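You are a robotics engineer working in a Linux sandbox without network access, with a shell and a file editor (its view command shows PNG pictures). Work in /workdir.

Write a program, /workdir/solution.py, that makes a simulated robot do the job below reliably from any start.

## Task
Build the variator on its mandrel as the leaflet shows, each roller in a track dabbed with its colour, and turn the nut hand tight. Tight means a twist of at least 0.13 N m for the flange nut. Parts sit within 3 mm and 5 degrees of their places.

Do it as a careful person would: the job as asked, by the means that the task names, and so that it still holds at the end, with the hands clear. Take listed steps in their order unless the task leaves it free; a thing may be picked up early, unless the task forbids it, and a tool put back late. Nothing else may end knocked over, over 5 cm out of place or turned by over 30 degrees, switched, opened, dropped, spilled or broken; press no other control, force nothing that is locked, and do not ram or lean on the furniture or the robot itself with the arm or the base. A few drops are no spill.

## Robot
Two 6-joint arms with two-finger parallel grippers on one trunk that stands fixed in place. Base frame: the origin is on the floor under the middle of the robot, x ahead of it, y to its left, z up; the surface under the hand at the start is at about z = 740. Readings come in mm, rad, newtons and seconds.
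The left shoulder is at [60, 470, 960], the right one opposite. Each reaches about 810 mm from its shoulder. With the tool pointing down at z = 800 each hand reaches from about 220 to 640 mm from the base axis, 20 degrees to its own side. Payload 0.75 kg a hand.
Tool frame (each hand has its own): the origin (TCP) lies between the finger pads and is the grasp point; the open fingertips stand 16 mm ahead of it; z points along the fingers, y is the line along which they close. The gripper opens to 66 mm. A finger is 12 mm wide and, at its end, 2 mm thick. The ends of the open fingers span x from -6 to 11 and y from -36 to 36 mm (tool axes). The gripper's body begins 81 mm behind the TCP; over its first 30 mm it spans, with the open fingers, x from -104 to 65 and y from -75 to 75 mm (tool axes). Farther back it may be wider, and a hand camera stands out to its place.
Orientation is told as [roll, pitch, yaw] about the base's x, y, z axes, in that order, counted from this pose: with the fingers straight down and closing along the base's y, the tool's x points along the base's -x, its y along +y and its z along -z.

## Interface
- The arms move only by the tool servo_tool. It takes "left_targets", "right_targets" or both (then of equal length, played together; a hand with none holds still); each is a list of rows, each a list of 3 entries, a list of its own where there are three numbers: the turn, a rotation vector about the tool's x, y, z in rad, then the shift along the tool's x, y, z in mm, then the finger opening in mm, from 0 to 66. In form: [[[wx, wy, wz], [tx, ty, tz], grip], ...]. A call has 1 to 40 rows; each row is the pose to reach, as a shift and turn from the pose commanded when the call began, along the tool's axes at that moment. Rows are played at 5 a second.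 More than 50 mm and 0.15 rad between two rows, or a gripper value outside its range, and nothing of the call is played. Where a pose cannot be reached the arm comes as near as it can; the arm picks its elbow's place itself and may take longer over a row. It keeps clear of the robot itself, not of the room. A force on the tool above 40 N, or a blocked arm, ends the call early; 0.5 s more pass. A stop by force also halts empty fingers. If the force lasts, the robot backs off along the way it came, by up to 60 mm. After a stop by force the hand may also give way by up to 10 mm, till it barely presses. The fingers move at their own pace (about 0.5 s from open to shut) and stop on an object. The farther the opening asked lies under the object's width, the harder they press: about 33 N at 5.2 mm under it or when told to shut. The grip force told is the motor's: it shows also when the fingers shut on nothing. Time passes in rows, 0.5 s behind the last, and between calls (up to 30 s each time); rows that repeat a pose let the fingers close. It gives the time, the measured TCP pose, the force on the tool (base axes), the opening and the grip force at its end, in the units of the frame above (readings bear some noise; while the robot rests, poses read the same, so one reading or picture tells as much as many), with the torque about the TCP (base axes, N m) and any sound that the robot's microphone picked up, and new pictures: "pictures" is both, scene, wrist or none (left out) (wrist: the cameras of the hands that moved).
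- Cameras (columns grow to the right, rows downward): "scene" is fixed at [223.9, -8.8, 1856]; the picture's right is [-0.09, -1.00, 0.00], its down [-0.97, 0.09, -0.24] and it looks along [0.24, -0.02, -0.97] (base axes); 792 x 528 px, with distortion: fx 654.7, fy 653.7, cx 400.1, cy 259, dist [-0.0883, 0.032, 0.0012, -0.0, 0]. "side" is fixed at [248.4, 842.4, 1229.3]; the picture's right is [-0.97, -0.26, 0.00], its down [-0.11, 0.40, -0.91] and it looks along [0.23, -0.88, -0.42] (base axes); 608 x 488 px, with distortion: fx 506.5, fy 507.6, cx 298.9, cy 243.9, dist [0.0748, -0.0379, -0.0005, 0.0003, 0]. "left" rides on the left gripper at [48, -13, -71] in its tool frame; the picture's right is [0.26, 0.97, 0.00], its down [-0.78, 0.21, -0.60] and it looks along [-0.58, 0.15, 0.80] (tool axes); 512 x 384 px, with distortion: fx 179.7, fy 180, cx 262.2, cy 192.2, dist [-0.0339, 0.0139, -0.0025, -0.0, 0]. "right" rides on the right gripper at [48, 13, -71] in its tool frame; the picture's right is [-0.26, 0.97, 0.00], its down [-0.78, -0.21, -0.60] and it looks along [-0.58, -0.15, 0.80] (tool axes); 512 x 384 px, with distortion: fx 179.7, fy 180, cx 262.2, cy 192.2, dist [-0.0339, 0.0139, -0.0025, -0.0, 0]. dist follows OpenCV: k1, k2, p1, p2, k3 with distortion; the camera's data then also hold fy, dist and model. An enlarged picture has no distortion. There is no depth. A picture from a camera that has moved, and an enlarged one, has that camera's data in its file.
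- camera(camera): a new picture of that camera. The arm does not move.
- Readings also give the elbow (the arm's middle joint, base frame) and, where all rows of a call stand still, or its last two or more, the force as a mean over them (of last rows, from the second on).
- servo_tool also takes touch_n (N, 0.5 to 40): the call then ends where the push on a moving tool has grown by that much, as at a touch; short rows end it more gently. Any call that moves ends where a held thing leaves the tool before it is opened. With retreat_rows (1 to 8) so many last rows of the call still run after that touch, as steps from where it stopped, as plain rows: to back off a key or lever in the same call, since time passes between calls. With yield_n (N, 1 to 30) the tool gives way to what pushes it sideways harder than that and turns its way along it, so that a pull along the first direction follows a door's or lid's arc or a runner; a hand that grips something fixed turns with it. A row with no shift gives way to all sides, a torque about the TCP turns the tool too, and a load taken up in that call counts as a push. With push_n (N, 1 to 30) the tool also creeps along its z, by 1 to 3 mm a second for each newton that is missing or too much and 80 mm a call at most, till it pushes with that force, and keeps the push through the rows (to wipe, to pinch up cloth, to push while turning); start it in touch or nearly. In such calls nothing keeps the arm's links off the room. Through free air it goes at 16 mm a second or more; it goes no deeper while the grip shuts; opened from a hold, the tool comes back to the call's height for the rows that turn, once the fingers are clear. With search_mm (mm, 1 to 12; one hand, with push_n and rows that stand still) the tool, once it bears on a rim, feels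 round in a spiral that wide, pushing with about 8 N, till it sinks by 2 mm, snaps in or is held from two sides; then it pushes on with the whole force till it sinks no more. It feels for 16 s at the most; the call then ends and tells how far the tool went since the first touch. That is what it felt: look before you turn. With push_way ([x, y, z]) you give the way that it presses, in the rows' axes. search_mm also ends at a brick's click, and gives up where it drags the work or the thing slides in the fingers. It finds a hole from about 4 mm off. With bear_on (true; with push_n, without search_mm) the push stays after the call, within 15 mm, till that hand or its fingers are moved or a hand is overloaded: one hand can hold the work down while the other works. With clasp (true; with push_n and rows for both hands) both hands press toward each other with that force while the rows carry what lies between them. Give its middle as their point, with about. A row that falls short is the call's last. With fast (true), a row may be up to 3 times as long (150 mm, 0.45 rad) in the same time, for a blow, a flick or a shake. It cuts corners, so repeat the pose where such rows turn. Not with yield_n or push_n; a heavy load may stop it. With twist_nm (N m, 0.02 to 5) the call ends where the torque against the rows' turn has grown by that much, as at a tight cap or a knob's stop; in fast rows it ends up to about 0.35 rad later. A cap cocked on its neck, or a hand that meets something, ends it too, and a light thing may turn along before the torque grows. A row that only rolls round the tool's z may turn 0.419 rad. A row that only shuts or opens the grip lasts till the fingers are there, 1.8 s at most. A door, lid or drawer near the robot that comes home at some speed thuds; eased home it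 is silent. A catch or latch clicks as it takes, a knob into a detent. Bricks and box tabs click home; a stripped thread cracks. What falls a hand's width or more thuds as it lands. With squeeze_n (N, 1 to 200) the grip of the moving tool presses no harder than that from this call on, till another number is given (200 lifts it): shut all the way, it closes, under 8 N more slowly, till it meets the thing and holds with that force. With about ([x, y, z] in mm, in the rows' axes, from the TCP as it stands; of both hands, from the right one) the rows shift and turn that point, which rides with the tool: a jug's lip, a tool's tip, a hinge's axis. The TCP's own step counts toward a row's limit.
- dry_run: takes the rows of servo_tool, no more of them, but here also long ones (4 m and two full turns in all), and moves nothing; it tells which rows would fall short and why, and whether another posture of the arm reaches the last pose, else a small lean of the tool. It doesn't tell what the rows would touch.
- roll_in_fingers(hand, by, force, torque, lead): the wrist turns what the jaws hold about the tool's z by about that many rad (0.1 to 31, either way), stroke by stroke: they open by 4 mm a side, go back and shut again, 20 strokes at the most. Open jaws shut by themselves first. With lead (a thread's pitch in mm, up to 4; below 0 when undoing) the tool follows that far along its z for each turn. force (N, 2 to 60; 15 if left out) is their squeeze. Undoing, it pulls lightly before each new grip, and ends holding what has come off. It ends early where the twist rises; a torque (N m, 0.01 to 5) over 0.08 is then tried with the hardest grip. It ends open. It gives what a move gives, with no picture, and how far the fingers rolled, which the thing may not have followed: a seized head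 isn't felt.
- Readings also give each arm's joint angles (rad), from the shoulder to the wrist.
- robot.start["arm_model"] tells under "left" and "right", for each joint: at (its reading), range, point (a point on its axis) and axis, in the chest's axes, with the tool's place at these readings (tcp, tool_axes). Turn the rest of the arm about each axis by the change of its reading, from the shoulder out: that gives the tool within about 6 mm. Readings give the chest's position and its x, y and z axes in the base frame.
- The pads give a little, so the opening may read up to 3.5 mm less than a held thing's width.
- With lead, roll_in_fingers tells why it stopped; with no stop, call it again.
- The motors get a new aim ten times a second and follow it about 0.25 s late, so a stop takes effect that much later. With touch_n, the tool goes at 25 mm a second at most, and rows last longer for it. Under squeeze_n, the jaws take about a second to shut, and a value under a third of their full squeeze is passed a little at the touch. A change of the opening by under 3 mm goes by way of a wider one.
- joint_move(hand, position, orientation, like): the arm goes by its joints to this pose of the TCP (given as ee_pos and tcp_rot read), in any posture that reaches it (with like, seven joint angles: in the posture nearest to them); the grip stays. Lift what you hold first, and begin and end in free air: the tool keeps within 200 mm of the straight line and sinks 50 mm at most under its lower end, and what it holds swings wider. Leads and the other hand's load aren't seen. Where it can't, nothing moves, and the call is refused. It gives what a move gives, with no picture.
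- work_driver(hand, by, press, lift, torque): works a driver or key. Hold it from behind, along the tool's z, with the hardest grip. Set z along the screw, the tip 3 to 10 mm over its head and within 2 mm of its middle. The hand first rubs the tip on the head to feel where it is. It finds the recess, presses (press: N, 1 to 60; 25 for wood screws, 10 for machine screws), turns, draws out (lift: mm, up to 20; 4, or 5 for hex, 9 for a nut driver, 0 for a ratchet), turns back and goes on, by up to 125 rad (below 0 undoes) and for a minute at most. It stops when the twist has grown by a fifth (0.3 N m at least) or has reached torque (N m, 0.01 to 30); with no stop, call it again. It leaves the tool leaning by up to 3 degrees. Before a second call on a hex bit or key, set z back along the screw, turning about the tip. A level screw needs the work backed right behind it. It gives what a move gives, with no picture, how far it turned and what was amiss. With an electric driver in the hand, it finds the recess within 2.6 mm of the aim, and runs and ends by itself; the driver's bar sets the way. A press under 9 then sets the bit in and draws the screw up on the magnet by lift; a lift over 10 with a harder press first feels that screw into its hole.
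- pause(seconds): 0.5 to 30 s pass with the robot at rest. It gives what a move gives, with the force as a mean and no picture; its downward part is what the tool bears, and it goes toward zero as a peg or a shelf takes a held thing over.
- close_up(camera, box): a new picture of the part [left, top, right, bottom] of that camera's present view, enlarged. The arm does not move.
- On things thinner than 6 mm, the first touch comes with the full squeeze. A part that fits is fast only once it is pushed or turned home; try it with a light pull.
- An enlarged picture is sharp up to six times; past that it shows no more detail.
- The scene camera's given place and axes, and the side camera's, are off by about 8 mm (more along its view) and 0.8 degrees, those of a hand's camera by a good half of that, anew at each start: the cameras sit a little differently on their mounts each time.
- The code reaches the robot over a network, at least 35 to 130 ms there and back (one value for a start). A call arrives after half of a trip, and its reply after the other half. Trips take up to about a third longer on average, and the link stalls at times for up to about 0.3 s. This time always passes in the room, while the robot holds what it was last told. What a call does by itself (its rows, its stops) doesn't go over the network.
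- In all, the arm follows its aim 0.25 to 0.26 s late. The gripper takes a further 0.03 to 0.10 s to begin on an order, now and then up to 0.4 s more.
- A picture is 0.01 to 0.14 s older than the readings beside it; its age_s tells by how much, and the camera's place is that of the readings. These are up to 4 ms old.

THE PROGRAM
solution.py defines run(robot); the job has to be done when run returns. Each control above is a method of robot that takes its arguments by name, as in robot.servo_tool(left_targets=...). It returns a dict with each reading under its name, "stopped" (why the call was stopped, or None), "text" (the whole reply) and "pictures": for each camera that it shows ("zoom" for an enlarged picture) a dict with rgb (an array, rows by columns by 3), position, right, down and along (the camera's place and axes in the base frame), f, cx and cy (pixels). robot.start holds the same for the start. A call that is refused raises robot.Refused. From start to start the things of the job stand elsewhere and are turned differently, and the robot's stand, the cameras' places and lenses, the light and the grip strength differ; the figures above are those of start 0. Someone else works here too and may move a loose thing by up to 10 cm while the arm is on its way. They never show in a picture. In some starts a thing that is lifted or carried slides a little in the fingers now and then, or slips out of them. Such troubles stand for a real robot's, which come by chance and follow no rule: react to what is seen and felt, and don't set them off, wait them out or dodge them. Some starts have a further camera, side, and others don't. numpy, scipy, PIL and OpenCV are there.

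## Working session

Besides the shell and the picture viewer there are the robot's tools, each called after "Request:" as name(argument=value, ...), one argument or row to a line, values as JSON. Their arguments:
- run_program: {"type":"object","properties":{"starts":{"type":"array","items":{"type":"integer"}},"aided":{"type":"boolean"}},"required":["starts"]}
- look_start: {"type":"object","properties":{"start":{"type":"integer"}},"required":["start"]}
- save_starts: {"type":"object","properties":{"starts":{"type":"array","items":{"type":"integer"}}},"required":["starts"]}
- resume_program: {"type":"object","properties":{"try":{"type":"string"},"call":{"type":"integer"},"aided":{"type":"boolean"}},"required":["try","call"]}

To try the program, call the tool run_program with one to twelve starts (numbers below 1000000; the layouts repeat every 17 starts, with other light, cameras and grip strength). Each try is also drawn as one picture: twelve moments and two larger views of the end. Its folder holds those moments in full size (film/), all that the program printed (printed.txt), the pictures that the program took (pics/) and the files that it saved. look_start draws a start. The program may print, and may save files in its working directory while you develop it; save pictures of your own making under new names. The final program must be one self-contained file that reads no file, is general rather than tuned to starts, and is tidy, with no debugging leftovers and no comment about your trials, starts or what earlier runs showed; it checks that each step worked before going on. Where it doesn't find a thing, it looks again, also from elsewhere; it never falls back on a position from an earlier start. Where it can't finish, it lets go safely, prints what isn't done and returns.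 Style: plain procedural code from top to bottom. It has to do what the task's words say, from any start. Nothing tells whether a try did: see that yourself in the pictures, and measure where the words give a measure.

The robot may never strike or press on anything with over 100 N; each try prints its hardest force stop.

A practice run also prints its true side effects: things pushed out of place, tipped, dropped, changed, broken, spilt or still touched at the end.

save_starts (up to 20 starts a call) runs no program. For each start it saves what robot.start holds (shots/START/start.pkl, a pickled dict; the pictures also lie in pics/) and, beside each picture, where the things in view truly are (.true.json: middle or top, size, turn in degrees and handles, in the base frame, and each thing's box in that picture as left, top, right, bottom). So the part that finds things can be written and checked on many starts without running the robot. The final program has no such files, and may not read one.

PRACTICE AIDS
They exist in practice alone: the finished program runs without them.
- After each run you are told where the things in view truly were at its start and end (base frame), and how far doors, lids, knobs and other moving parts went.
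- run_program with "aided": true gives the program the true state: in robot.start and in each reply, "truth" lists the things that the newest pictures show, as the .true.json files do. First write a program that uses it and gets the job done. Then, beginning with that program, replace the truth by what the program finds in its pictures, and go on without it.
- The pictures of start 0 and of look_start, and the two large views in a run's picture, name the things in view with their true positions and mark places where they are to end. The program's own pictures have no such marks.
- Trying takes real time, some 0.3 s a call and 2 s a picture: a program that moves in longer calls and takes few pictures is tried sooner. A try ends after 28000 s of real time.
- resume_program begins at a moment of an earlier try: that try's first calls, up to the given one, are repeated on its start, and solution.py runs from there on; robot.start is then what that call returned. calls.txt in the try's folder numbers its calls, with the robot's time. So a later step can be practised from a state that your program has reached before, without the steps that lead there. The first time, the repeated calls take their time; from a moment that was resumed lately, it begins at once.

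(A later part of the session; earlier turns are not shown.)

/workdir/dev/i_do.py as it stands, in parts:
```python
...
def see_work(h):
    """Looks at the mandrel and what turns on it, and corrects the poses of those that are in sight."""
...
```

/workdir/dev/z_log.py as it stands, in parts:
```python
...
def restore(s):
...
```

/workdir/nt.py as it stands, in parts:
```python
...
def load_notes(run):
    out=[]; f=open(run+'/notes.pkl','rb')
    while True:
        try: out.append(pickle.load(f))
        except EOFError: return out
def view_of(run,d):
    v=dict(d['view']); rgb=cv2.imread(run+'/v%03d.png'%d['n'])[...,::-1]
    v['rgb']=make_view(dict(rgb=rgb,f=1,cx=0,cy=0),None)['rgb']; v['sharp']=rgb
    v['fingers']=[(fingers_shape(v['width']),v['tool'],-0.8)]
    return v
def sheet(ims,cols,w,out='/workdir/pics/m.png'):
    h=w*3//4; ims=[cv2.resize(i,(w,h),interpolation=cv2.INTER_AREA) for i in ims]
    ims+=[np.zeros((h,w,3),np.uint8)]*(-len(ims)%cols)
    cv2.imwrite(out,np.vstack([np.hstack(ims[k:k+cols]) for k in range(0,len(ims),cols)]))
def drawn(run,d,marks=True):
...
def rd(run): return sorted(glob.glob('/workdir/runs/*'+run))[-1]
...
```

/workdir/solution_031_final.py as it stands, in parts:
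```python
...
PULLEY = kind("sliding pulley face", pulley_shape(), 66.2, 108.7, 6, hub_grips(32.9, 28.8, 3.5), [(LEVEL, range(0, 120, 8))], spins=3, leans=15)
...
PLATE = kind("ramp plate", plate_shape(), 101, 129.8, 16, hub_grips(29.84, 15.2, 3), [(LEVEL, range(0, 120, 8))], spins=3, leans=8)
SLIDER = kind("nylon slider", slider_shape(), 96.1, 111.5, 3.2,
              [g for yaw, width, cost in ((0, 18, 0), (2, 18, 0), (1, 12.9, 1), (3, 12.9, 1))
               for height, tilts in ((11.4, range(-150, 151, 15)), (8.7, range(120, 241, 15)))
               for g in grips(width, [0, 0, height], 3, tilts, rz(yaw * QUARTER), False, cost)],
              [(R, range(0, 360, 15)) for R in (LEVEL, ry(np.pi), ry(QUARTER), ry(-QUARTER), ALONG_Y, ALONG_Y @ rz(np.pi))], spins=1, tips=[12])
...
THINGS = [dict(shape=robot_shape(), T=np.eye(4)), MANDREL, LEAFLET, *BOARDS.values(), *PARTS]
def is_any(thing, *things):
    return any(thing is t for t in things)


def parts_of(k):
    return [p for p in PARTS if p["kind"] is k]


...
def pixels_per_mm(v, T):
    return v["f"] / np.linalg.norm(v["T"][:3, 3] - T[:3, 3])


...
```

```bash
cd /workdir; (python3 t6.py start102,start104,start105,start106,start109,start111 > /tmp/a.txt &  python3 t6.py start112,start113,start114,start116,start117,start97,start98,start93,start91,start90 > /tmp/b.txt; wait); cat /tmp/a.txt /tmp/b.txt | cut -c1-130
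```

```text
102 332 99 r1 s0 face   19.3 (  2.1)  |   1.5:197.2 -58.5:110.6 |  t0.4 
102 354 104 r1 s0 face   23.5 (  4.2)  |   4.5:279.9 -55.5:146.0 |  t0.4 
102 365 107 r2 s0 face   79.1 (  2.4)  |   3.0:126.4 -58.5: 24.6 |  t0.4 
102 390 112 r2 s0 face   74.2 ( -4.8)  |  -3.0:133.5  57.0: 65.7 |  t0.4 
102 447 123 r4 s0 face   79.0 (  2.8)  |   4.5: 83.5 -57.0: -0.1 |  t0.5 
102 482 128 r4 s0 face   75.1 ( -4.0)  |  -4.5:183.5  55.5: 64.3 |  t0.5 
102 496 131 r5 s0 face   12.4 ( -3.0)  |  -3.0:232.9  57.0: 64.3 |  t0.5 
102 548 139 r5 s0 face   17.3 (  4.7)  |   4.5:131.0 -55.5: 42.1 |  t0.5 
102 649 185 r6 s0 face   17.1 ( -0.3) rel   3.3 (  3.0) |   0.0:  9.9  15.0: -5.2 |   3.0: 19.4  10.5: 11.8 t0.8 
102 693 193 r6 s1 face   17.5 (  0.1) rel   2.4 (  2.4) |   0.0: 38.7  13.5:-11.9 |   3.0: 43.1  -6.0:  0.4 t1.5 
102 758 204 r6 s2 face  111.0 ( -0.2) rel   5.4 (  3.2) |   0.0: 25.4 -13.5:  1.6 |   1.5: 28.6  -6.0:  4.0 t1.9 
102 771 209 r6 s3 face  111.0 (  0.1) rel   3.7 (  7.3) |   0.0:  7.7  -7.5: -8.3 |   7.5:  2.4   0.0: -2.6 t2.4 
102 806 214 r6 s3 face  111.0 (  0.0) rel   1.9 (  4.3) |   0.0:  8.2 -13.5: -4.9 |  -3.0: 31.9   4.5: 29.5 t2.4 
102 829 219 r6 s3 face  111.2 (  0.2) rel   2.4 (  2.5) |   0.0: 12.0 -13.5: -4.9 |   1.5: 62.8  -6.0: 28.1 t2.2 
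102 842 221 r6 s3 face  117.2 (  6.0) rel  -1.8 ( -0.1) |   1.5:  0.2   9.0: -4.9 |   0.0: -0.4  -7.5: -1.5 t2.1 
104 205 77 r0 s0 face   95.5 ( -2.7)  |  -3.0:379.9  57.0:286.2 |  t0.4 
104 244 86 r1 s0 face   99.9 (  4.3)  |   4.5:167.7 -55.5:119.3 |  t0.4 
104 281 94 r2 s0 face   32.6 (  4.3)  |   4.5:182.5 -55.5:102.1 |  t0.4 
104 317 102 r3 s0 face   85.0 ( -3.3)  |  -3.0:159.5  57.0: 74.9 |  t0.5 
104 358 110 r4 s0 face   26.0 (  2.2)  |   3.0:179.5 -57.0: 88.3 |  t0.5 
104 374 115 r5 s0 face   86.6 (  2.1)  |   1.5:223.7 -58.5:146.3 |  t0.5 
104 416 123 r5 s0 face   83.4 ( -3.0)  |  -1.5:151.3  58.5:114.9 |  t0.4 
104 500 140 r6 s1 face   82.6 ( -2.1) rel  -2.0 ( -4.5) |   0.0:  5.1 -10.5: -4.4 |  -4.5:  8.8   6.0:  7.7 t1.1 
104 562 154 r6 s3 face   78.8 ( -5.2) rel  -0.4 (  0.8) |  -1.5:  7.9   6.0:  0.1 |  -1.5: 29.2   7.5:-12.2 t2.3 
104 625 168 r6 s3 face   83.4 ( -6.7) rel  -2.4 (  1.8) |  -7.5: -2.3   1.5: -9.3 |   1.5: 38.5   9.0: -7.3 t2.3 
105 251 89 r2 s0 face   94.6 (  2.4)  |   3.0:218.6 -57.0:156.7 |  t0.4 
105 283 94 r2 s0 face   90.8 ( -3.8)  |  -3.0:222.5  55.5:122.5 |  t0.5 
105 332 102 r3 s0 face   32.4 (  2.1)  |   1.5:169.9 -58.5: 49.5 |  t0.5 
105 362 110 r4 s0 face   91.0 ( -4.0)  |  -3.0:172.4  55.5: 96.1 |  t0.4 
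105 374 113 r5 s0 face   34.7 (  2.4)  |   3.0: 74.7 -57.0: 40.4 |  t0.4 
105 425 125 r6 s0 face   37.0 (  2.2)  |   3.0: 41.7 -57.0: 14.3 |  t0.4 
105 472 132 r6 s0 face   29.6 ( -5.5) rel   5.7 ( -0.1) |  -4.5:  2.4   6.0: -0.8 |   0.0: 23.2  18.0: -5.3 t0.8 
105 526 144 r6 s2 face   36.5 (  1.5) rel  -2.4 ( -7.8) |   1.5:  3.1 -13.5:  0.9 |  -7.5: 10.0 -19.5:  2.3 t1.1 
105 529 146 r6 s2 face   36.4 ( -6.0) rel  -2.4 ( -0.1) |  -1.5:  2.9 -10.5: -1.2 |   0.0:  4.6  13.5:  1.8 t1.1 
105 551 148 r6 s2 face   34.7 ( -7.7) rel  -0.2 (  0.6) | -13.5:  0.4   0.0: -1.2 |   0.0:  7.0  12.0: -0.7 t1.1 
105 566 150 r6 s2 face   34.9 ( -8.3) rel  -1.6 ( -1.2) |  -9.0:  0.8   3.0:  0.4 |  -1.5:  5.6   9.0: -1.0 t1.1 
105 582 152 r6 s2 face   30.2 (-13.0) rel  -1.5 ( -4.5) |  -4.5:  0.3 -18.0: -0.8 |  -4.5:  3.2   3.0:  0.7 t1.1 
105 603 154 r6 s2 face   27.8 (-12.4) rel   0.5 ( -0.3) |   1.5:  2.4 -19.5:  0.8 |   0.0: 19.8  18.0: -1.0 t1.1 
105 618 158 r6 s2 face   28.1 ( -9.3) rel   0.5 (  0.3) |  -9.0:  0.8   1.5: -0.3 |   0.0:  5.8   7.5: -0.5 t1.1 
105 640 160 r6 s2 face   26.8 (-10.6) rel   1.7 ( -0.0) | -10.5:  2.0   4.5:  0.8 |   0.0:  6.7   9.0:  0.9 t1.1 
105 643 162 r6 s2 face   29.9 (-13.5) rel  -1.6 ( -0.3) |  -4.5: -0.0 -12.0: -2.1 |   0.0:  3.9   7.5:  1.2 t1.0 
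105 656 164 r6 s2 face   26.9 (-12.0) rel   0.7 (  0.4) |  -1.5:  0.9 -12.0: -2.1 |   0.0:  5.8  18.0:  0.6 t1.0 
105 659 166 r6 s2 face   31.3 ( -1.1) rel  -3.6 (  7.6) |  -9.0:  2.3   0.0:  0.7 |   7.5:  8.0  -7.5:  2.8 t1.1 
105 683 168 r6 s2 face   24.7 ( -6.8) rel   0.1 ( -2.8) |   0.0:  0.8 -10.5:  0.1 |  -3.0:  3.7   6.0:  0.3 t1.1 
105 726 172 r6 s2 face   19.4 (-14.5) rel  -0.5 ( -3.0) |  -4.5:  0.6  13.5: -0.8 |  -3.0:  7.6  15.0: -1.5 t1.1 
105 747 174 r6 s2 face   16.8 (-11.2) rel   1.4 ( -0.7) |  -6.0:  0.3   1.5: -0.8 |  -1.5: 23.3  -9.0:  0.9 t1.1 
105 772 180 r6 s2 face   17.7 ( -3.8) rel   0.3 ( -0.1) |  -7.5:  4.4   3.0: -2.0 |   0.0: 27.4   9.0: 12.7 t1.6 
105 787 181 r6 s2 face   14.9 ( -5.8) rel  -4.3 ( -0.8) |  -6.0: -0.8 -15.0: -3.9 |   1.5: 28.0   9.0: 23.8 t1.6 
105 791 183 r6 s2 face   15.1 ( -5.7) rel   0.0 (  4.5) |  -6.0:  0.0 -15.0: -4.4 |   1.5: 12.8   9.0:  7.7 t1.6 
105 794 185 r6 s2 face   14.4 (-12.0) rel   0.2 ( -0.8) | -12.0:  3.5   3.0:  2.3 |  -1.5: 46.7   6.0: 24.7 t1.5 
105 804 188 r6 s2 face   10.7 ( -8.9) rel  -4.0 ( -8.1) |  -9.0:  1.8 -16.5:-11.3 |  -7.5: -2.8   4.5: -3.6 t1.5 
105 807 190 r6 s2 face   19.1 (  2.4) rel   0.3 ( 12.6) |  -6.0: -3.5  12.0:-15.5 |  13.5: 13.8   3.0: -7.7 t1.3 
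105 820 195 r6 s3 face   20.9 ( 10.5) rel   1.4 ( 21.1) |   1.5: -3.6  -6.0:-16.3 |  21.0: -9.4   0.0:-14.0 t2.0 
105 843 200 r6 s3 face   11.6 (  2.0) rel   2.5 (  4.5) |   0.0: -4.5 -10.5:-11.5 |  12.0:  2.0   4.5: -0.3 t2.0 
105 900 211 r6 s3 face   12.4 (  7.3) rel   2.0 (  5.0) |   4.5:  0.1  13.5: -8.5 |   4.5: 34.6  -3.0:  0.5 t2.0 
105 910 213 r6 s3 face   13.3 (  0.6) rel   0.5 ( 10.1) |   0.0:  0.4 -13.5: -8.4 |  16.5: 15.8   9.0: 14.2 t2.1 
106 208 74 r0 s0 face   22.5 (  2.8)  |   3.0:234.8 -57.0:192.1 |  t0.4 
106 285 88 r1 s0 face   27.8 (  3.5)  |   3.0:276.4 -57.0:188.5 |  t0.4 
106 336 98 r2 s0 face   24.1 ( -3.7)  |  -3.0:181.3  57.0: 87.5 |  t0.4 
106 356 101 r3 s0 face   83.0 (  3.6)  |   3.0:166.7 -57.0: 65.5 |  t0.4 
106 440 117 r5 s0 face   88.7 (  8.1)  |   7.5: 99.9 -51.0: 31.6 |  t0.4 
106 499 128 r5 s0 face   81.8 ( -6.8)  |  -7.5: 70.1  52.5:  2.9 |  t0.4 
106 573 146 r6 s0 face   82.2 (  0.3) rel  -3.5 ( -3.7) |   0.0:  0.4   9.0: -3.7 |  12.0: -2.7  -4.5: -3.9 t0.6 
106 608 152 r6 s1 face   82.6 (  0.8) rel   3.3 (  2.9) |   0.0: 20.2  13.5:-10.0 |   3.0: 23.4  -6.0: -5.5 t1.2 
106 664 161 r6 s2 face   83.2 (  0.6) rel   3.5 (  4.1) |   0.0: 10.7  -7.5:-12.9 |   4.5: 16.2  12.0:  8.2 t1.4 
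106 680 166 r6 s3 face   86.3 (  3.6) rel  -0.7 ( -1.2) |   0.0:  6.0  -7.5: -2.4 |   0.0:  7.1   7.5:-27.7 t2.1 
106 752 178 r6 s3 face   82.7 ( -1.4) rel  -1.8 ( -3.0) |  -1.5: 12.7  -9.0: -4.2 |   3.0: -5.2  -4.5:-13.3 t2.1 
109 350 102 r1 s0 face   56.1 (  5.8)  |   7.5:210.8 -52.5:134.7 |  t0.4 
109 395 110 r2 s0 face   19.2 (  2.1)  |   1.5:138.9 -58.5: 71.9 |  t0.3 
109 486 126 r4 s0 face   21.1 (  2.0)  |   1.5:126.1 -58.5: 49.2 |  t0.4 
109 498 129 r5 s0 face   80.9 (  2.6)  |   3.0: 98.0 -57.0: 24.9 |  t0.4 
109 530 134 r5 s0 face   77.3 ( -3.8)  |  -3.0:163.6  57.0: 83.2 |  t0.4 
109 588 145 r6 s0 face   78.4 (  1.0) rel  -3.6 ( -2.0) |   1.5:  6.7 -13.5: -5.2 |  -3.0:  7.8 -10.5:  1.8 t0.7 
109 600 150 r6 s1 face   77.7 ( -0.7) rel  -0.4 (  2.3) |  -7.5:  2.9   0.0: -0.2 |   3.0: 11.9  -9.0:  1.9 t0.8 
109 614 152 r6 s1 face   78.4 (  8.8) rel  -1.1 ( -0.0) |   9.0: -4.1   1.5:-12.8 |   0.0: 13.6 -16.5: -4.7 t1.1 
109 625 153 r6 s1 face   19.8 ( -2.7) rel   1.6 (  0.0) |  -3.0: 10.3 -10.5:-17.2 |   0.0: 21.7  -7.5: -6.8 t1.1 
109 682 161 r6 s1 face   23.1 (  3.5) rel  -0.7 (  0.9) |  -1.5:  4.9  13.5: -5.3 |   1.5: 18.7   9.0: 10.4 t1.0 
109 732 170 r6 s2 face   23.2 (  4.4) rel   0.9 (  1.6) |   0.0:  6.6  -7.5: -0.1 |   1.5: 13.1 -15.0:  4.9 t1.1 
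109 750 171 r6 s2 face   24.7 (  6.5) rel   0.3 (  6.1) |   1.5:  5.3 -13.5: -1.0 |   6.0: 19.7  -1.5: 12.5 t1.2 
109 762 176 r6 s3 face   20.5 (  1.2) rel  -5.7 ( -2.0) |   1.5: 12.2  12.0: -4.1 |   0.0: 56.3   7.5: 12.8 t1.9 
109 815 188 r6 s3 face   19.7 (  0.1) rel  -2.9 ( -5.8) |   0.0: 18.5   9.0: -2.5 |  -6.0:119.6   1.5: 43.8 t1.8 
109 818 190 r6 s3 face   19.9 (  0.1) rel  -3.5 ( -8.2) |   0.0: 23.8   9.0: -3.2 |  -7.5: 73.5 -15.0: 23.4 t1.7 
109 834 192 r6 s3 face   18.8 ( -1.0) rel  -0.3 ( -9.0) |   0.0:  1.0  10.5: -1.8 |  -9.0:  9.2 -18.0: -5.5 t1.6 
111 344 123 r0 s0 face   74.4 ( -2.7)  |  -3.0:340.5  57.0:205.4 |  t0.4 
111 414 135 r1 s0 face   77.8 (  3.3)  |   3.0:210.3 -57.0:117.2 |  t0.4 
111 470 146 r2 s0 face  115.2 ( -5.4)  |  -4.5:194.8  55.5: 82.3 |  t0.4 
111 544 160 r3 s0 face   63.0 (  2.8)  |   3.0:288.7 -57.0:147.1 |  t0.4 
111 612 171 r4 s0 face  117.6 ( -3.6)  |  -3.0:137.6  57.0: 46.4 |  t0.4 
111 667 183 r5 s0 face   63.9 (  2.7)  |   3.0:115.8 -57.0: 29.0 |  t0.4 
111 779 211 r6 s1 face   65.5 (  1.0) rel  -0.7 ( -2.8) |   0.0:  2.4  -7.5: -1.3 |  12.0:  0.1   0.0: -1.6 t0.8 
111 782 213 r6 s1 face   64.8 ( -6.6) rel  -0.2 ( -0.2) |   0.0:  5.2   7.5:  0.8 |   0.0:  7.6  12.0:  5.1 t0.9 
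111 801 215 r6 s1 face   70.7 ( -1.1) rel   0.7 (  6.8) |  -1.5:  3.5   7.5: -0.3 |   3.0:  6.8  12.0:  6.2 t0.8 
111 826 217 r6 s1 face   62.8 ( -7.8) rel  -1.8 ( -3.4) | -13.5:  3.4   1.5:  1.5 |  -3.0: 33.4   4.5: -1.6 t0.9 
111 845 219 r6 s1 face   51.3 (-20.8) rel   1.8 ( -5.9) |  -4.5:  7.6 -21.0:  3.1 |  -4.5: 44.7 -13.5:  1.9 t0.9 
111 857 221 r6 s1 face   54.6 (-19.6) rel  -0.7 (  0.8) | -24.0:  2.8  -7.5:  2.2 |   1.5: 36.9  -9.0: -3.2 t1.0 
111 860 223 r6 s1 face   50.5 (-31.6) rel   1.2 ( -0.0) | -33.0:  1.8  12.0: -0.5 |   1.5: 45.8   9.0:  4.8 t0.9 
111 875 225 r6 s1 face   54.9 (-32.4) rel  -0.7 (  2.6) | -37.5:  0.3  -4.5: -2.5 |   3.0: 61.3  -4.5: 12.4 t0.9 
111 896 227 r6 s1 face   50.2 (-32.5) rel   1.3 ( -0.6) | -33.0:  0.8  -4.5: -4.6 |   1.5: 74.0  -7.5: 11.5 t1.0 
111 927 232 r6 s1 face   48.7 (-43.0) rel   2.9 (  0.0) | -42.0: -3.8  15.0: -4.9 |   1.5:  9.4 -16.5: -4.9 t0.8 
111 949 234 r6 s1 face   52.6 (-43.1) rel  -1.1 ( -0.0) |   4.5: -0.1  13.5: -1.7 |   0.0: 20.0  51.0: -6.7 t0.8 
111 952 236 r6 s1 face   53.0 (-47.1) rel  -1.4 (  0.1) |  15.0: -4.1  25.5: -4.6 |   0.0: 18.3  16.5: -6.3 t0.7 
111 955 238 r6 s1 face   49.5 (-57.4) rel   2.1 (  0.0) |  24.0: -2.4   9.0: -4.0 |  -1.5:  3.9 -46.5: -7.6 t0.7 
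111 958 240 r6 s1 face   48.8 ( 52.5) rel   2.8 ( -0.0) |  52.5:  5.0  25.5: -3.2 |   0.0: 17.9 -16.5: -4.1 t0.8 
111 981 242 r6 s1 face   49.4 ( 50.4) rel   2.4 (  0.2) |  49.5: -4.8   0.0: -5.4 |   0.0: 10.8  -7.5: -5.0 t0.7 
111 989 244 r6 s1 face   49.7 ( 56.7) rel   2.3 (  0.0) |  57.0:  8.8   9.0: -6.7 |   0.0: 18.3 -15.0: -5.3 t0.7 
111 1003 246 r6 s1 face   52.9 ( 52.4) rel   2.4 (  3.4) |  52.5: -0.7   4.5: -2.7 |   3.0: 22.0 -13.5: -2.3 t0.7 
111 1023 248 r6 s1 face   53.6 ( 52.6) rel   2.2 (  0.5) |   3.0: -3.6  52.5: -5.2 |   0.0: 10.4 -15.0: -5.0 t0.7 
111 1046 250 r6 s1 face   54.0 ( 54.3) rel   2.0 (  0.2) |   1.5: -4.8   9.0: -7.6 |   0.0: 22.2 -16.5: -4.7 t0.7 
111 1049 252 r6 s1 face   54.0 ( 45.4) rel   2.0 (  0.1) |  45.0:  3.6  12.0: -3.6 |   0.0:  3.2  -7.5:  0.8 t0.8 
111 1072 254 r6 s1 face   54.1 ( 38.8) rel   1.1 ( -0.8) |   0.0: -0.3   9.0: -6.2 |  -1.5:  5.6 -18.0: -1.7 t0.8 
111 1092 259 r6 s1 face   55.1 ( 40.0) rel   1.2 (  1.0) |  39.0: -9.2   7.5:-16.6 |   1.5: 23.3  -6.0:  3.0 t1.2 
111 1105 261 r6 s1 face   62.9 (-317.7) rel   3.2 ( 11.0) |  42.0:  7.6 -12.0:-10.2 |  12.0: 32.5  19.5: 17.5 t1.2 
111 1130 263 r6 s1 face   76.0 (-303.9) rel   0.1 ( 13.7) |  51.0: 11.3 -60.0: -9.9 |  13.5: 37.0  21.0:  7.2 t1.1 
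111 1133 265 r6 s1 face   71.3 (-313.9) rel  -0.0 (  0.4) |  46.5: 10.4  -1.5:-11.1 |   4.5: 37.0  -3.0:  8.2 t1.1 
111 1136 267 r6 s1 face   70.8 (-325.6) rel   4.1 (  4.2) |  34.5:  4.3  16.5:-12.5 |   4.5: 31.2  -3.0: 12.6 t1.1 
112 283 97 r0 s0 face   60.1 (  6.3)  |   6.0:334.4 -54.0:230.0 |  t0.4 
112 312 103 r1 s0 face   56.4 ( -3.7)  |  -4.5:266.9  55.5:150.0 |  t0.4 
112 327 106 r2 s0 face   94.9 (  2.3)  |   3.0:209.7 -57.0:132.8 |  t0.4 
112 414 122 r4 s0 face   89.6 ( -2.5)  |  -4.5:138.5  55.5: 60.0 |  t0.4 
112 442 127 r4 s0 face   79.5 ( -9.9)  | -10.5:237.0  49.5:128.1 |  t0.5 
112 561 149 r6 s0 face   32.2 ( -0.3) rel  -4.5 ( -4.4) |   0.0:  9.1 -15.0: -6.2 |  -4.5: 11.9   4.5:  4.3 t0.7 
112 577 154 r6 s1 face   32.4 (  0.3) rel  -1.3 (  3.4) |  -4.5:  1.4   6.0: -2.2 |   3.0: 12.6 -13.5: -2.0 t0.8 
112 589 155 r6 s1 face   31.8 ( -0.5) rel   1.9 (  2.6) |   0.0:  6.1  22.5: -2.3 |  -1.5:  8.8  15.0:  3.1 t0.9 
112 593 157 r6 s1 face   32.1 (  0.3) rel  -2.4 (  4.8) |   0.0: 11.6  -9.0:-16.6 |   4.5: 19.9  -4.5:-11.0 t1.3 
112 642 166 r6 s2 face   28.8 ( -3.3) rel  -1.8 ( -3.3) |  -4.5: -2.6 -16.5: -5.7 |  -3.0: 16.5   4.5:-10.4 t1.6 
112 661 171 r6 s3 face   29.7 (  0.9) rel  -3.3 ( -7.9) |   1.5: -4.4  -6.0: -6.1 |  -7.5:  0.2 -15.0:-18.6 t2.2 
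112 687 176 r6 s3 face   29.6 (  5.5) rel  -1.9 ( -6.4) |   6.0: -1.6  15.0: -8.6 |   0.0: -5.8   7.5:-25.9 t2.1 
112 701 178 r6 s3 face   29.6 ( -0.0) rel  -0.6 ( -4.8) |   0.0:  4.6  -9.0: -8.8 |  -6.0: -7.0   1.5: -7.7 t2.1 
112 704 180 r6 s3 face   29.8 (  0.3) rel  -1.8 ( -6.2) |   0.0:  6.9   9.0: -2.2 |   1.5:  7.4  -6.0:  4.1 t2.0 
112 997 332 r6 s3 face   27.8 ( -1.7) rel  -1.3 (-10.2) |   0.0: -4.1  -7.5: -9.5 |   3.0:-21.5 -10.5:-25.0 t2.1 
112 1013 334 r6 s3 face   29.5 ( -9.3) rel  -1.4 ( -4.4) |  -9.0: -0.9   0.0:-10.0 |  -4.5: 22.1   4.5: -8.5 t2.5 
113 229 79 r0 s0 face  100.9 ( -2.3)  |  -1.5:276.9  58.5:181.7 |  t0.4 
113 259 85 r1 s0 face  103.2 (  2.1)  |   3.0:236.7 -57.0:161.9 |  t0.5 
113 298 93 r2 s0 face   25.8 (  3.4)  |   4.5:183.9 -55.5:100.9 |  t0.4 
113 340 101 r3 s0 face   81.9 ( -2.7)  |  -3.0:269.6  57.0:157.3 |  t0.4 
113 358 104 r4 s0 face   26.1 (  2.6)  |   3.0:186.1 -57.0:122.7 |  t0.4 
113 425 117 r5 s0 face   80.4 ( -2.6)  |  -3.0: 84.7  57.0: 33.6 |  t0.4 
113 491 128 r6 s0 face   81.1 (  0.7) rel   3.3 (  4.3) |   1.5:  8.3  -6.0: -6.9 |   4.5: 11.0  -4.5:  6.5 t0.7 
113 671 157 r6 s2 face   13.8 ( -1.5) rel   4.2 (  3.5) |  -1.5: 18.3  13.5: -2.7 |   4.5: 11.4  -4.5:  2.4 t1.2 
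113 684 162 r6 s3 face   18.0 (  4.2) rel   0.1 (  0.1) |   1.5:  6.3  -6.0: -3.8 |   1.5: 36.6  -6.0:  3.2 t1.8 
113 713 167 r6 s3 face   14.5 ( -0.0) rel   2.7 (  4.5) |   0.0: 11.1   7.5: -5.9 |   4.5: 55.7  12.0:-14.3 t1.8 
114 201 80 r0 s0 face   56.3 (  2.5)  |   1.5:206.0 -58.5:168.4 |  t0.3 
114 224 86 r1 s0 face   52.1 ( -4.1)  |  -3.0:112.2  55.5: 43.2 |  t0.4 
114 250 92 r2 s0 face   44.6 ( -7.6)  |  -7.5:170.4  52.5: 96.9 |  t0.3 
114 392 125 r6 s0 face   90.6 ( -0.5) rel  -3.1 ( -3.0) |   0.0:  9.2 -13.5: -9.9 |  -3.0: 15.9   6.0: 10.0 t0.7 
114 420 133 r6 s1 face   90.6 ( -0.0) rel   1.0 (  4.1) |   0.0: 14.4  15.0:-10.3 |   4.5: 18.4 -12.0: -6.4 t1.0 
114 434 134 r6 s1 face   95.1 (  4.5) rel  -0.5 (  3.0) |   9.0: -8.0  19.5: -9.3 |   3.0: -1.5  -7.5: -2.5 t1.0 
114 465 143 r6 s2 face   90.7 (  0.3) rel   0.6 ( -8.1) |  -4.5:  2.5   6.0: -5.2 |   0.0:  8.1  -9.0:  5.1 t1.3 
114 477 144 r6 s2 face  100.7 ( 10.0) rel   0.5 (  9.8) |   0.0: 11.5  15.0:  0.9 |   9.0: 23.2  -4.5: -8.2 t1.2 
114 557 162 r6 s3 face   91.3 ( -0.1) rel  -3.3 ( -6.9) |   0.0: 27.7   9.0: -3.3 |  -7.5:112.3   6.0: 10.4 t1.8 
114 570 164 r6 s3 face   91.2 ( -0.1) rel  -3.2 ( -8.3) |   0.0: 20.5   9.0:-11.7 |  -9.0: 56.4   3.0:  3.4 t2.1 
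116 248 86 r1 s0 face   48.1 ( -2.6)  |  -3.0:150.6  57.0: 53.4 |  t0.4 
116 298 95 r1 s0 face   55.7 (  7.5)  |   9.0:158.5 -51.0: 81.0 |  t0.4 
116 357 106 r2 s0 face  108.6 ( -2.5)  |  -3.0:143.7  57.0: 85.3 |  t0.4 
116 368 109 r3 s0 face   52.7 (  2.6)  |   1.5:153.7 -58.5: 91.1 |  t0.4 
116 413 117 r3 s0 face   58.6 (  5.8)  |   6.0:154.7 -54.0: 72.5 |  t0.4 
116 462 126 r4 s0 face   52.5 ( -6.1)  |  -7.5:149.3  52.5: 43.7 |  t0.4 
116 565 145 r6 s0 face  109.7 (  4.2) rel  -5.2 ( -0.7) |   4.5: 13.0  13.5:-28.7 |  -1.5: 14.4  15.0: -3.1 t0.7 
116 589 151 r6 s0 face  107.0 ( -2.8) rel  -3.8 ( -1.3) |  -3.0: 13.2 -15.0: -6.7 |  -1.5:  7.7   7.5:  1.7 t0.7 
116 699 167 r6 s1 face  117.7 ( 12.6) rel  -3.2 ( 10.2) |  12.0: -1.3  -1.5: -3.8 |  10.5: 10.9   3.0: 10.0 t1.0 
116 752 179 r6 s2 face  103.4 ( -0.3) rel  -0.3 ( -5.5) |  -1.5:  5.0   6.0:  1.5 |  -6.0: 15.3   9.0:  3.4 t1.1 
116 764 180 r6 s2 face  104.6 (  1.1) rel   2.5 (-10.6) |   1.5:  2.5  -9.0: -1.2 |  -7.5:  7.3   0.0: -1.2 t1.2 
116 768 182 r6 s2 face  111.1 (  6.3) rel  -2.1 ( -0.7) |   0.0:  7.5  16.5: -5.9 |   0.0: 20.3  -7.5: -8.2 t1.2 
116 784 189 r6 s3 face  109.1 (  4.6) rel   0.6 ( -0.5) |  -3.0:  1.2 -10.5: -4.9 |   0.0: 58.3  -7.5:-21.2 t1.8 
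116 807 194 r6 s3 face  105.5 ( -0.1) rel   3.9 (  5.2) |   0.0:  7.7   7.5: -6.2 |   6.0: 11.5  15.0:-20.0 t1.9 
116 827 199 r6 s3 face  104.6 ( -0.9) rel   4.8 (  7.9) |   0.0: 15.3   9.0: -8.3 |   7.5: 11.3  -1.5:-18.2 t2.0 
116 840 201 r6 s3 face  106.7 (  2.1) rel   2.6 ( -0.1) |   0.0:  2.5   7.5: -4.2 |   0.0: 43.4   7.5: -4.5 t1.8 
117 288 114 r0 s0 face    4.3 (  4.2)  |   6.0:172.4 -54.0:116.4 |  t0.4 
117 354 127 r2 s0 face   22.0 ( -2.4)  |  -4.5: 92.6  55.5: 29.6 |  t0.4 
117 389 132 r2 s0 face   28.2 (  6.3)  |   6.0:154.4 -54.0: 90.7 |  t0.4 
117 401 135 r3 s0 face   87.5 (  2.6)  |   1.5:133.5 -58.5: 83.0 |  t0.4 
117 438 140 r3 s0 face   83.4 ( -3.9)  |  -4.5:226.1  55.5:120.4 |  t0.4 
117 485 148 r4 s0 face   32.7 (  4.4)  |   4.5:115.5 -55.5: 36.7 |  t0.4 
117 497 151 r5 s0 face   82.6 ( -2.4)  |  -1.5: 56.3  57.0: 19.6 |  t0.4 
117 559 166 r6 s0 face   86.6 (  5.4) rel  -4.9 (  0.0) |   6.0:  1.4  -4.5: -2.2 |   1.5: 13.9  12.0:  1.8 t0.7 
117 588 170 r6 s1 face  116.4 (  0.0) rel   4.3 (  3.0) |   0.0: 11.1  -7.5:-16.9 |   4.5: 32.4  18.0: -0.1 t1.2 
117 609 175 r6 s1 face  106.2 (-10.3) rel  -0.1 (-12.3) |   0.0:  1.3 -15.0: -3.4 | -12.0:  9.3  -4.5: -0.6 t1.1 
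117 652 183 r6 s2 face  115.5 (  0.0) rel  -0.0 (  2.7) |   4.5:  7.4  12.0: -8.5 |   1.5:  6.9  15.0:  4.9 t1.2 
117 664 184 r6 s2 face    4.2 (  8.7) rel  -1.6 (  7.0) |   3.0: 10.3  -6.0: -6.1 |   7.5: 14.6  -1.5: -2.0 t1.3 
117 677 189 r6 s3 face    0.7 (  2.9) rel   2.2 (  0.4) |  -3.0: -0.3   9.0: -5.2 |   1.5:  4.7  -7.5:-29.2 t2.1 
117 700 194 r6 s3 face    0.8 (  2.3) rel   1.6 (  7.3) |   0.0:  4.2  15.0: -4.0 |   7.5: 33.3  15.0:-26.9 t1.9 
117 729 199 r6 s3 face    2.4 (  4.4) rel   0.6 (  0.9) |   0.0:  5.8   7.5: -6.4 |   1.5: 20.3  -7.5: -8.7 t1.9 
117 740 201 r6 s3 face    2.4 (  4.5) rel  -1.2 (  0.2) |   0.0:  9.8   9.0: -9.0 |   1.5: 27.9  -6.0:-12.4 t2.1 
t97 245 84 r1 s0 face   48.9 ( -4.8)  |  -4.5:251.5  55.5:155.5 |  t0.4 
t97 327 104 r4 s0 face   93.3 ( -3.1)  |  -3.0:168.8  57.0: 86.8 |  t0.4 
t97 434 127 r6 s0 face   91.0 ( -2.9) rel  -5.2 ( -4.6) |  -3.0:  4.4   4.5: -9.5 |  -4.5: 18.9   4.5:  2.8 t0.7 
t97 438 129 r6 s0 face   90.8 ( -0.3) rel  -0.7 (  4.3) |   0.0:  9.1  -9.0:-28.2 |   4.5: 19.2  18.0: -1.3 t0.8 
t97 484 140 r6 s1 face   85.0 ( -5.8) rel   1.4 ( -3.7) |  -6.0: -1.4   7.5:-11.2 |  -3.0: 11.8 -15.0: -0.9 t1.0 
t97 528 149 r6 s2 face   86.3 (  1.1) rel   4.0 (  3.8) |   1.5:  8.6  22.5: -4.9 |   3.0: 26.9  -4.5: 11.8 t1.2 
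t97 544 154 r6 s3 face   87.0 (  1.1) rel  -0.9 (  4.1) |   1.5:  3.6  -9.0: -7.3 |   4.5: 18.9  -3.0:-15.5 t2.0 
t97 572 159 r6 s3 face   87.0 (  0.0) rel   0.4 (  5.8) |   0.0:  6.4  12.0: -4.3 |   6.0: 18.2  -1.5: -8.6 t2.2 
t98 242 83 r1 s0 face   32.0 (  2.4)  |   3.0:228.9 -57.0:134.9 |  t0.4 
t98 271 89 r2 s0 face   38.3 (  6.3)  |   6.0:284.9 -54.0:236.7 |  t0.3 
t98 291 95 r3 s0 face   35.8 ( -2.5)  |  -3.0:227.1  57.0:128.6 |  t0.4 
t98 348 107 r5 s0 face   30.0 ( -7.0)  |  -7.5: 23.0  52.5:-22.8 |  t0.3 
t98 400 120 r6 s0 face   29.9 ( -0.3) rel  -5.5 ( -5.6) |   0.0: 21.0 -18.0:-12.2 |  -6.0: 18.0   3.0: 14.4 t0.7 
t98 412 125 r6 s1 face   29.9 (  0.0) rel  -0.2 (  5.2) |   3.0:  2.3  -7.5: -0.0 |   4.5:  7.9  21.0: -0.3 t0.8 
t98 425 126 r6 s1 face   26.8 ( -3.6) rel  -3.2 (  1.8) |  -4.5: 10.8   9.0:  4.3 |   0.0: 36.2   9.0: 10.2 t1.0 
t98 437 129 r6 s2 face  116.7 ( -1.6) rel  -2.3 ( -3.6) |  -1.5:  8.7   7.5:-15.1 |  -4.5: 27.7   4.5: 21.0 t1.6 
t98 469 135 r6 s2 face  117.3 (  0.3) rel  -3.7 ( -4.4) |   0.0: 18.8   9.0: -2.6 |  -4.5: 24.3   4.5: 15.2 t1.2 
t98 524 148 r6 s3 face  117.3 ( -0.1) rel  -3.0 ( -2.9) |   0.0: 17.6 -13.5:-11.9 |  -3.0: 32.3   6.0: -5.2 t2.0 
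t98 555 154 r6 s3 face  117.2 ( -0.1) rel  -5.0 ( -8.2) |   0.0:  8.2   9.0:-10.0 |  -7.5: 23.1   0.0: -2.5 t2.0 
t98 586 159 r6 s3 face  117.2 (  0.3) rel  -3.3 ( -3.8) |   1.5:  6.4  -6.0: -3.9 |  -4.5: 20.4   6.0:-12.7 t2.0 
t98 648 172 r6 s3 face  116.8 ( -0.0) rel  -3.5 ( -8.2) |   0.0:  9.9  -9.0: -6.3 |  -9.0: 17.6   1.5:-20.7 t2.0 
t98 668 176 r6 s3 face  117.0 (  0.0) rel  -4.5 ( -8.8) |   0.0: 14.7  12.0:-10.8 |  -9.0: 15.6   1.5:  0.8 t2.0 
t98 685 180 r6 s3 face  116.9 (  0.0) rel  -4.3 (-14.5) |   0.0: 16.5 -15.0:-10.4 | -15.0:  4.6  -4.5: -8.2 t2.0 
t98 703 184 r6 s3 face  112.1 ( -4.8) rel   0.6 (-20.0) |   0.0: 13.9 -15.0:-10.8 | -21.0: 21.2 -10.5: -9.3 t2.1 
t98 729 188 r6 s3 face  116.9 (  0.1) rel  -4.2 (-15.7) |   0.0: 13.8 -15.0:-13.3 | -16.5: 15.4  -6.0:-11.4 t2.0 
t93 254 83 r1 s0 face    8.3 ( -7.2)  |  -7.5:329.2  52.5:204.0 |  t0.4 
t93 310 95 r3 s0 face   15.2 (  6.1)  |   6.0:243.6 -54.0:133.4 |  t0.3 
t93 368 103 r4 s0 face   80.8 ( -7.0)  |  -6.0:178.2  54.0:105.0 |  t0.3 
t93 505 127 r6 s0 face   77.9 ( -3.4) rel   1.3 ( -2.7) |  -3.0: -0.8   4.5: -9.9 |  -3.0: 11.3   7.5: -6.2 t0.7 
t93 518 132 r6 s1 face   80.0 (  2.1) rel  -0.4 (  0.4) |   1.5:  4.0  -6.0: -1.0 |   0.0: 33.6  -7.5:  4.2 t0.8 
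t93 531 133 r6 s1 face   77.3 (  4.3) rel  -2.8 ( -5.0) |   4.5: 16.4 -12.0:  0.2 |  -3.0: 39.5   4.5: 11.6 t0.9 
t93 535 135 r6 s2 face   76.9 (  0.2) rel   0.5 (  3.1) |   0.0: 19.1  -7.5: -8.1 |   1.5: 28.3  -6.0:-10.1 t1.4 
t93 560 140 r6 s2 face    0.5 ( -0.4) rel  -1.6 (  2.2) |   1.5: -3.1  -7.5:-12.9 |   3.0:  8.3  -6.0:  5.0 t1.2 
t93 575 141 r6 s2 face  118.0 ( -2.4) rel  -3.3 ( -4.1) |  -3.0:  8.8 -18.0: -7.0 |  -4.5: 32.5   4.5: 10.2 t1.1 
t93 657 158 r6 s3 face  115.9 ( -2.3) rel  -1.9 (  0.8) |   0.0:  5.9  -7.5: -2.5 |   0.0: 11.3  12.0:-18.9 t1.8 
t93 677 160 r6 s3 face  118.3 ( -0.1) rel  -4.1 ( -3.8) |   0.0:  8.8  -7.5: -6.6 |  -3.0: 21.6 -10.5:-19.1 t1.9 
t93 710 167 r6 s3 face  118.2 ( -0.0) rel  -4.7 ( -6.5) |   0.0: 28.2  13.5: -6.1 |  -6.0: 30.2   7.5: -6.3 t2.0 
t93 787 183 r6 s3 face  116.4 ( -1.9) rel  -0.3 (-10.9) |  -1.5:  9.5 -10.5: -7.5 | -15.0: 19.9 -22.5:-10.0 t1.9 
t93 802 186 r6 s3 face  116.6 (  0.1) rel  -1.0 (-11.2) |   0.0: 21.5  12.0:-11.5 | -15.0: 18.9  -6.0:-12.0 t1.9 
t93 819 190 r6 s3 face  116.3 ( -0.2) rel  -4.4 (-15.1) |   0.0: 16.6 -13.5: -9.3 | -15.0: 19.0 -22.5:-13.7 t2.0 
t93 841 195 r6 s3 face  115.4 ( -0.8) rel  -3.9 (-15.2) |   0.0:  5.9 -15.0: -9.3 | -15.0: 26.0  -7.5: -9.3 t2.0 
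t91 208 78 r0 s0 face  106.8 ( -3.5)  |  -1.5:134.9  58.5: 74.6 |  t0.3 
t91 229 84 r1 s0 face  109.4 (  2.5)  |   3.0:400.2 -57.0:334.0 |  t0.4 
t91 259 90 r2 s0 face  113.2 (  3.7)  |   3.0:157.4 -57.0:114.2 |  t0.3 
t91 376 110 r5 s0 face   38.8 (  3.9)  |   3.0: 40.1 -57.0: -2.5 |  t0.4 
t91 504 131 r6 s0 face   35.6 ( -3.2) rel   4.8 (  4.5) |  -3.0:  6.4  10.5: -2.8 |   4.5:  9.9  -6.0:  7.9 t0.7 
t91 517 136 r6 s1 face   35.4 ( -0.2) rel  -0.4 ( -8.0) |   0.0: -1.5  -7.5: -6.0 |  -7.5:  8.8 -18.0:  5.3 t1.0 
t91 538 139 r6 s2 face   43.9 (  7.2) rel  -1.2 ( 11.4) |   0.0:  7.9   7.5:-11.3 |  12.0: 12.8   0.0: 11.5 t1.6 
t91 549 140 r6 s2 face  119.6 ( -2.9) rel  -0.5 ( -1.9) |  -3.0:  4.1   7.5:-15.7 |  -3.0: 11.8 -18.0: -7.2 t1.6 
t91 611 179 r6 s2 face  120.0 (  0.3) rel  -2.6 ( -3.9) |   0.0: 17.9  -7.5:-12.6 |  -4.5: 39.5   6.0: -0.9 t1.3 
t91 624 181 r6 s2 face  114.6 ( -5.3) rel  -4.1 (-10.9) |  -4.5: 13.8 -12.0:-12.5 | -10.5: 28.4 -18.0:  2.6 t1.4 
t91 641 184 r6 s2 face  114.2 ( -0.5) rel  -2.4 ( -3.8) |   0.0: 12.2 -13.5: -3.8 |  -4.5: 28.3 -12.0:  3.6 t1.4 
t91 678 194 r6 s3 face  114.0 (  0.1) rel   7.3 (  6.1) |   0.0: 28.9 -13.5:-17.1 |   6.0: 65.2  -6.0: 13.8 t2.2 
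t91 706 199 r6 s3 face  108.4 ( -5.7) rel   0.8 ( -1.3) |   0.0:  5.9   9.0: -4.9 |  -1.5: 23.9  12.0: 14.2 t2.1 
t91 723 201 r6 s3 face  119.9 (  6.4) rel   1.4 ( 18.1) |   0.0: 10.9  15.0:-12.1 |  18.0: 57.2   4.5:  5.3 t2.0 
t91 793 215 r6 s3 face  118.9 (  5.4) rel   0.7 (  9.3) |   0.0:  2.8   7.5:-10.8 |   9.0: 56.6  -1.5: -9.0 t1.9 
t91 808 218 r6 s3 face  118.4 (  4.5) rel   0.7 ( 14.6) |  -1.5:  6.4   7.5: -9.9 |  15.0: 51.9   1.5:-13.6 t2.0 
t91 830 223 r6 s3 face  115.9 (  2.5) rel   2.4 ( 18.0) |  -1.5:  5.8 -10.5:-11.2 |  18.0: 67.0   6.0: -7.6 t2.1 
t91 842 226 r6 s3 face  116.8 (  4.9) rel   0.6 ( 14.9) |   0.0:  5.7   7.5:-11.0 |  15.0: 53.9   7.5: -0.3 t2.1 
t90 239 80 r0 s0 face   66.8 ( -2.8)  |  -3.0:218.0  57.0:144.5 |  t0.4 
t90 259 83 r1 s0 face   21.6 (  2.2)  |   3.0:202.6 -57.0:101.7 |  t0.4 
t90 290 88 r1 s0 face   25.0 (  3.3)  |   3.0:305.6 -57.0:152.7 |  t0.4 
t90 326 96 r2 s0 face   78.0 ( -2.4)  |  -1.5:243.0  58.5:126.6 |  t0.4 
t90 338 99 r3 s0 face   23.6 (  4.6)  |   4.5:239.0 -55.5:137.8 |  t0.4 
t90 370 104 r3 s0 face   29.0 (  5.2)  |   6.0:197.9 -54.0:102.5 |  t0.4 
t90 409 112 r4 s0 face   75.2 ( -4.8)  |  -4.5:175.1  55.5: 88.4 |  t0.4 
t90 473 124 r5 s0 face   26.3 (  6.6)  |   6.0:110.2 -54.0: 21.1 |  t0.4 
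t90 523 135 r6 s0 face   26.1 ( -0.0) rel   1.8 (  2.1) |   0.0: 13.4  13.5:-11.2 |   1.5:  9.3  10.5:  9.2 t0.8 
t90 559 144 r6 s1 face   26.2 (  0.2) rel  -1.1 ( -2.8) |   0.0: 24.7  -9.0: -9.8 |  -3.0:  6.8   6.0: -2.2 t1.3 
t90 574 145 r6 s1 face   26.1 ( -0.1) rel   1.9 (  3.0) |   0.0: 38.4  13.5: -7.8 |   3.0: 22.1  10.5:  0.5 t1.3 
t90 578 147 r6 s2 face   25.9 ( -0.2) rel   3.3 (  4.1) |   0.0:  7.6  -7.5: -8.9 |   3.0: 44.6  -6.0:  0.7 t1.6 
t90 607 152 r6 s2 face    8.6 (  0.4) rel  -1.2 (  6.0) |   0.0: 11.8   7.5: -7.1 |  18.0:  4.0  10.5:  0.6 t1.5 
t90 621 153 r6 s2 face    4.6 ( -4.0) rel   3.4 (  0.5) |  -4.5:  7.3   9.0: -5.8 |   0.0: 10.3  25.5: -0.8 t1.5 
t90 828 196 r6 s3 face    3.8 ( -0.3) rel   2.8 (  3.0) |   0.0:  5.8   7.5: -5.5 |   4.5:  0.9  -3.0:-13.3 t2.0 
t90 845 200 r6 s3 face    3.5 ( -0.2) rel   3.0 (  3.0) |   0.0: 13.2  -9.0: -7.0 |   4.5:-11.0  -3.0:-16.4 t2.0 
```

```bash
cd /workdir; cat > t7.py <<'EOF'
"""t7.py cols w marks RUN:n,n ...: see_work anew, drawn"""
from nt import *
def note(*a,**k): pass
def say(*a): pass
g=see_work.__globals__; g['note']=note; g['say']=say
ims=[]
for arg in sys.argv[4:]:
    r,ns=arg.split(':'); ns=eval(ns+',')
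    run=rd(r); cks=sorted(glob.glob(run+'/ck*.pkl')); done=set()
    for d in load_notes(run):
        if not d['tag'].startswith('work ') or d['n'] in done or d['n'] not in ns: continue
        done.add(d['n'])
        restore(pickle.load(open([c for c in cks if int(c[-8:-4])<d['call']][-1],'rb')))
        for t,T in zip(THINGS,d['things']): t['T']=T
        v=view_of(run,d); g['look']=lambda *a: v
        try: see_work('left')
        except Setback as e: print(e)
        idx=[i for i,t in enumerate(THINGS) if t.get('seated') and is_any(t['kind'],PULLEY,PLATE,SLIDER)]
        d=dict(d,items=[(i,THINGS[i]['T']) for i in idx],things=[t['T'] for t in THINGS])
        for mk in eval(sys.argv[3]+','): ims.append(drawn(run,d,mk))
        print(v['size'],pixels_per_mm(v,parts_of(PLATE)[0]['T']),v['grain'])
sheet(ims,int(sys.argv[1]),int(sys.argv[2]))
EOF
python3 t7.py 2 760 0,1 start105:132,144,148
```

```text
[512 384] 1.77764904536488 0.70307076
[512 384] 2.4953115967962582 0.64001536
[512 384] 2.5415343168517133 0.6701677
```

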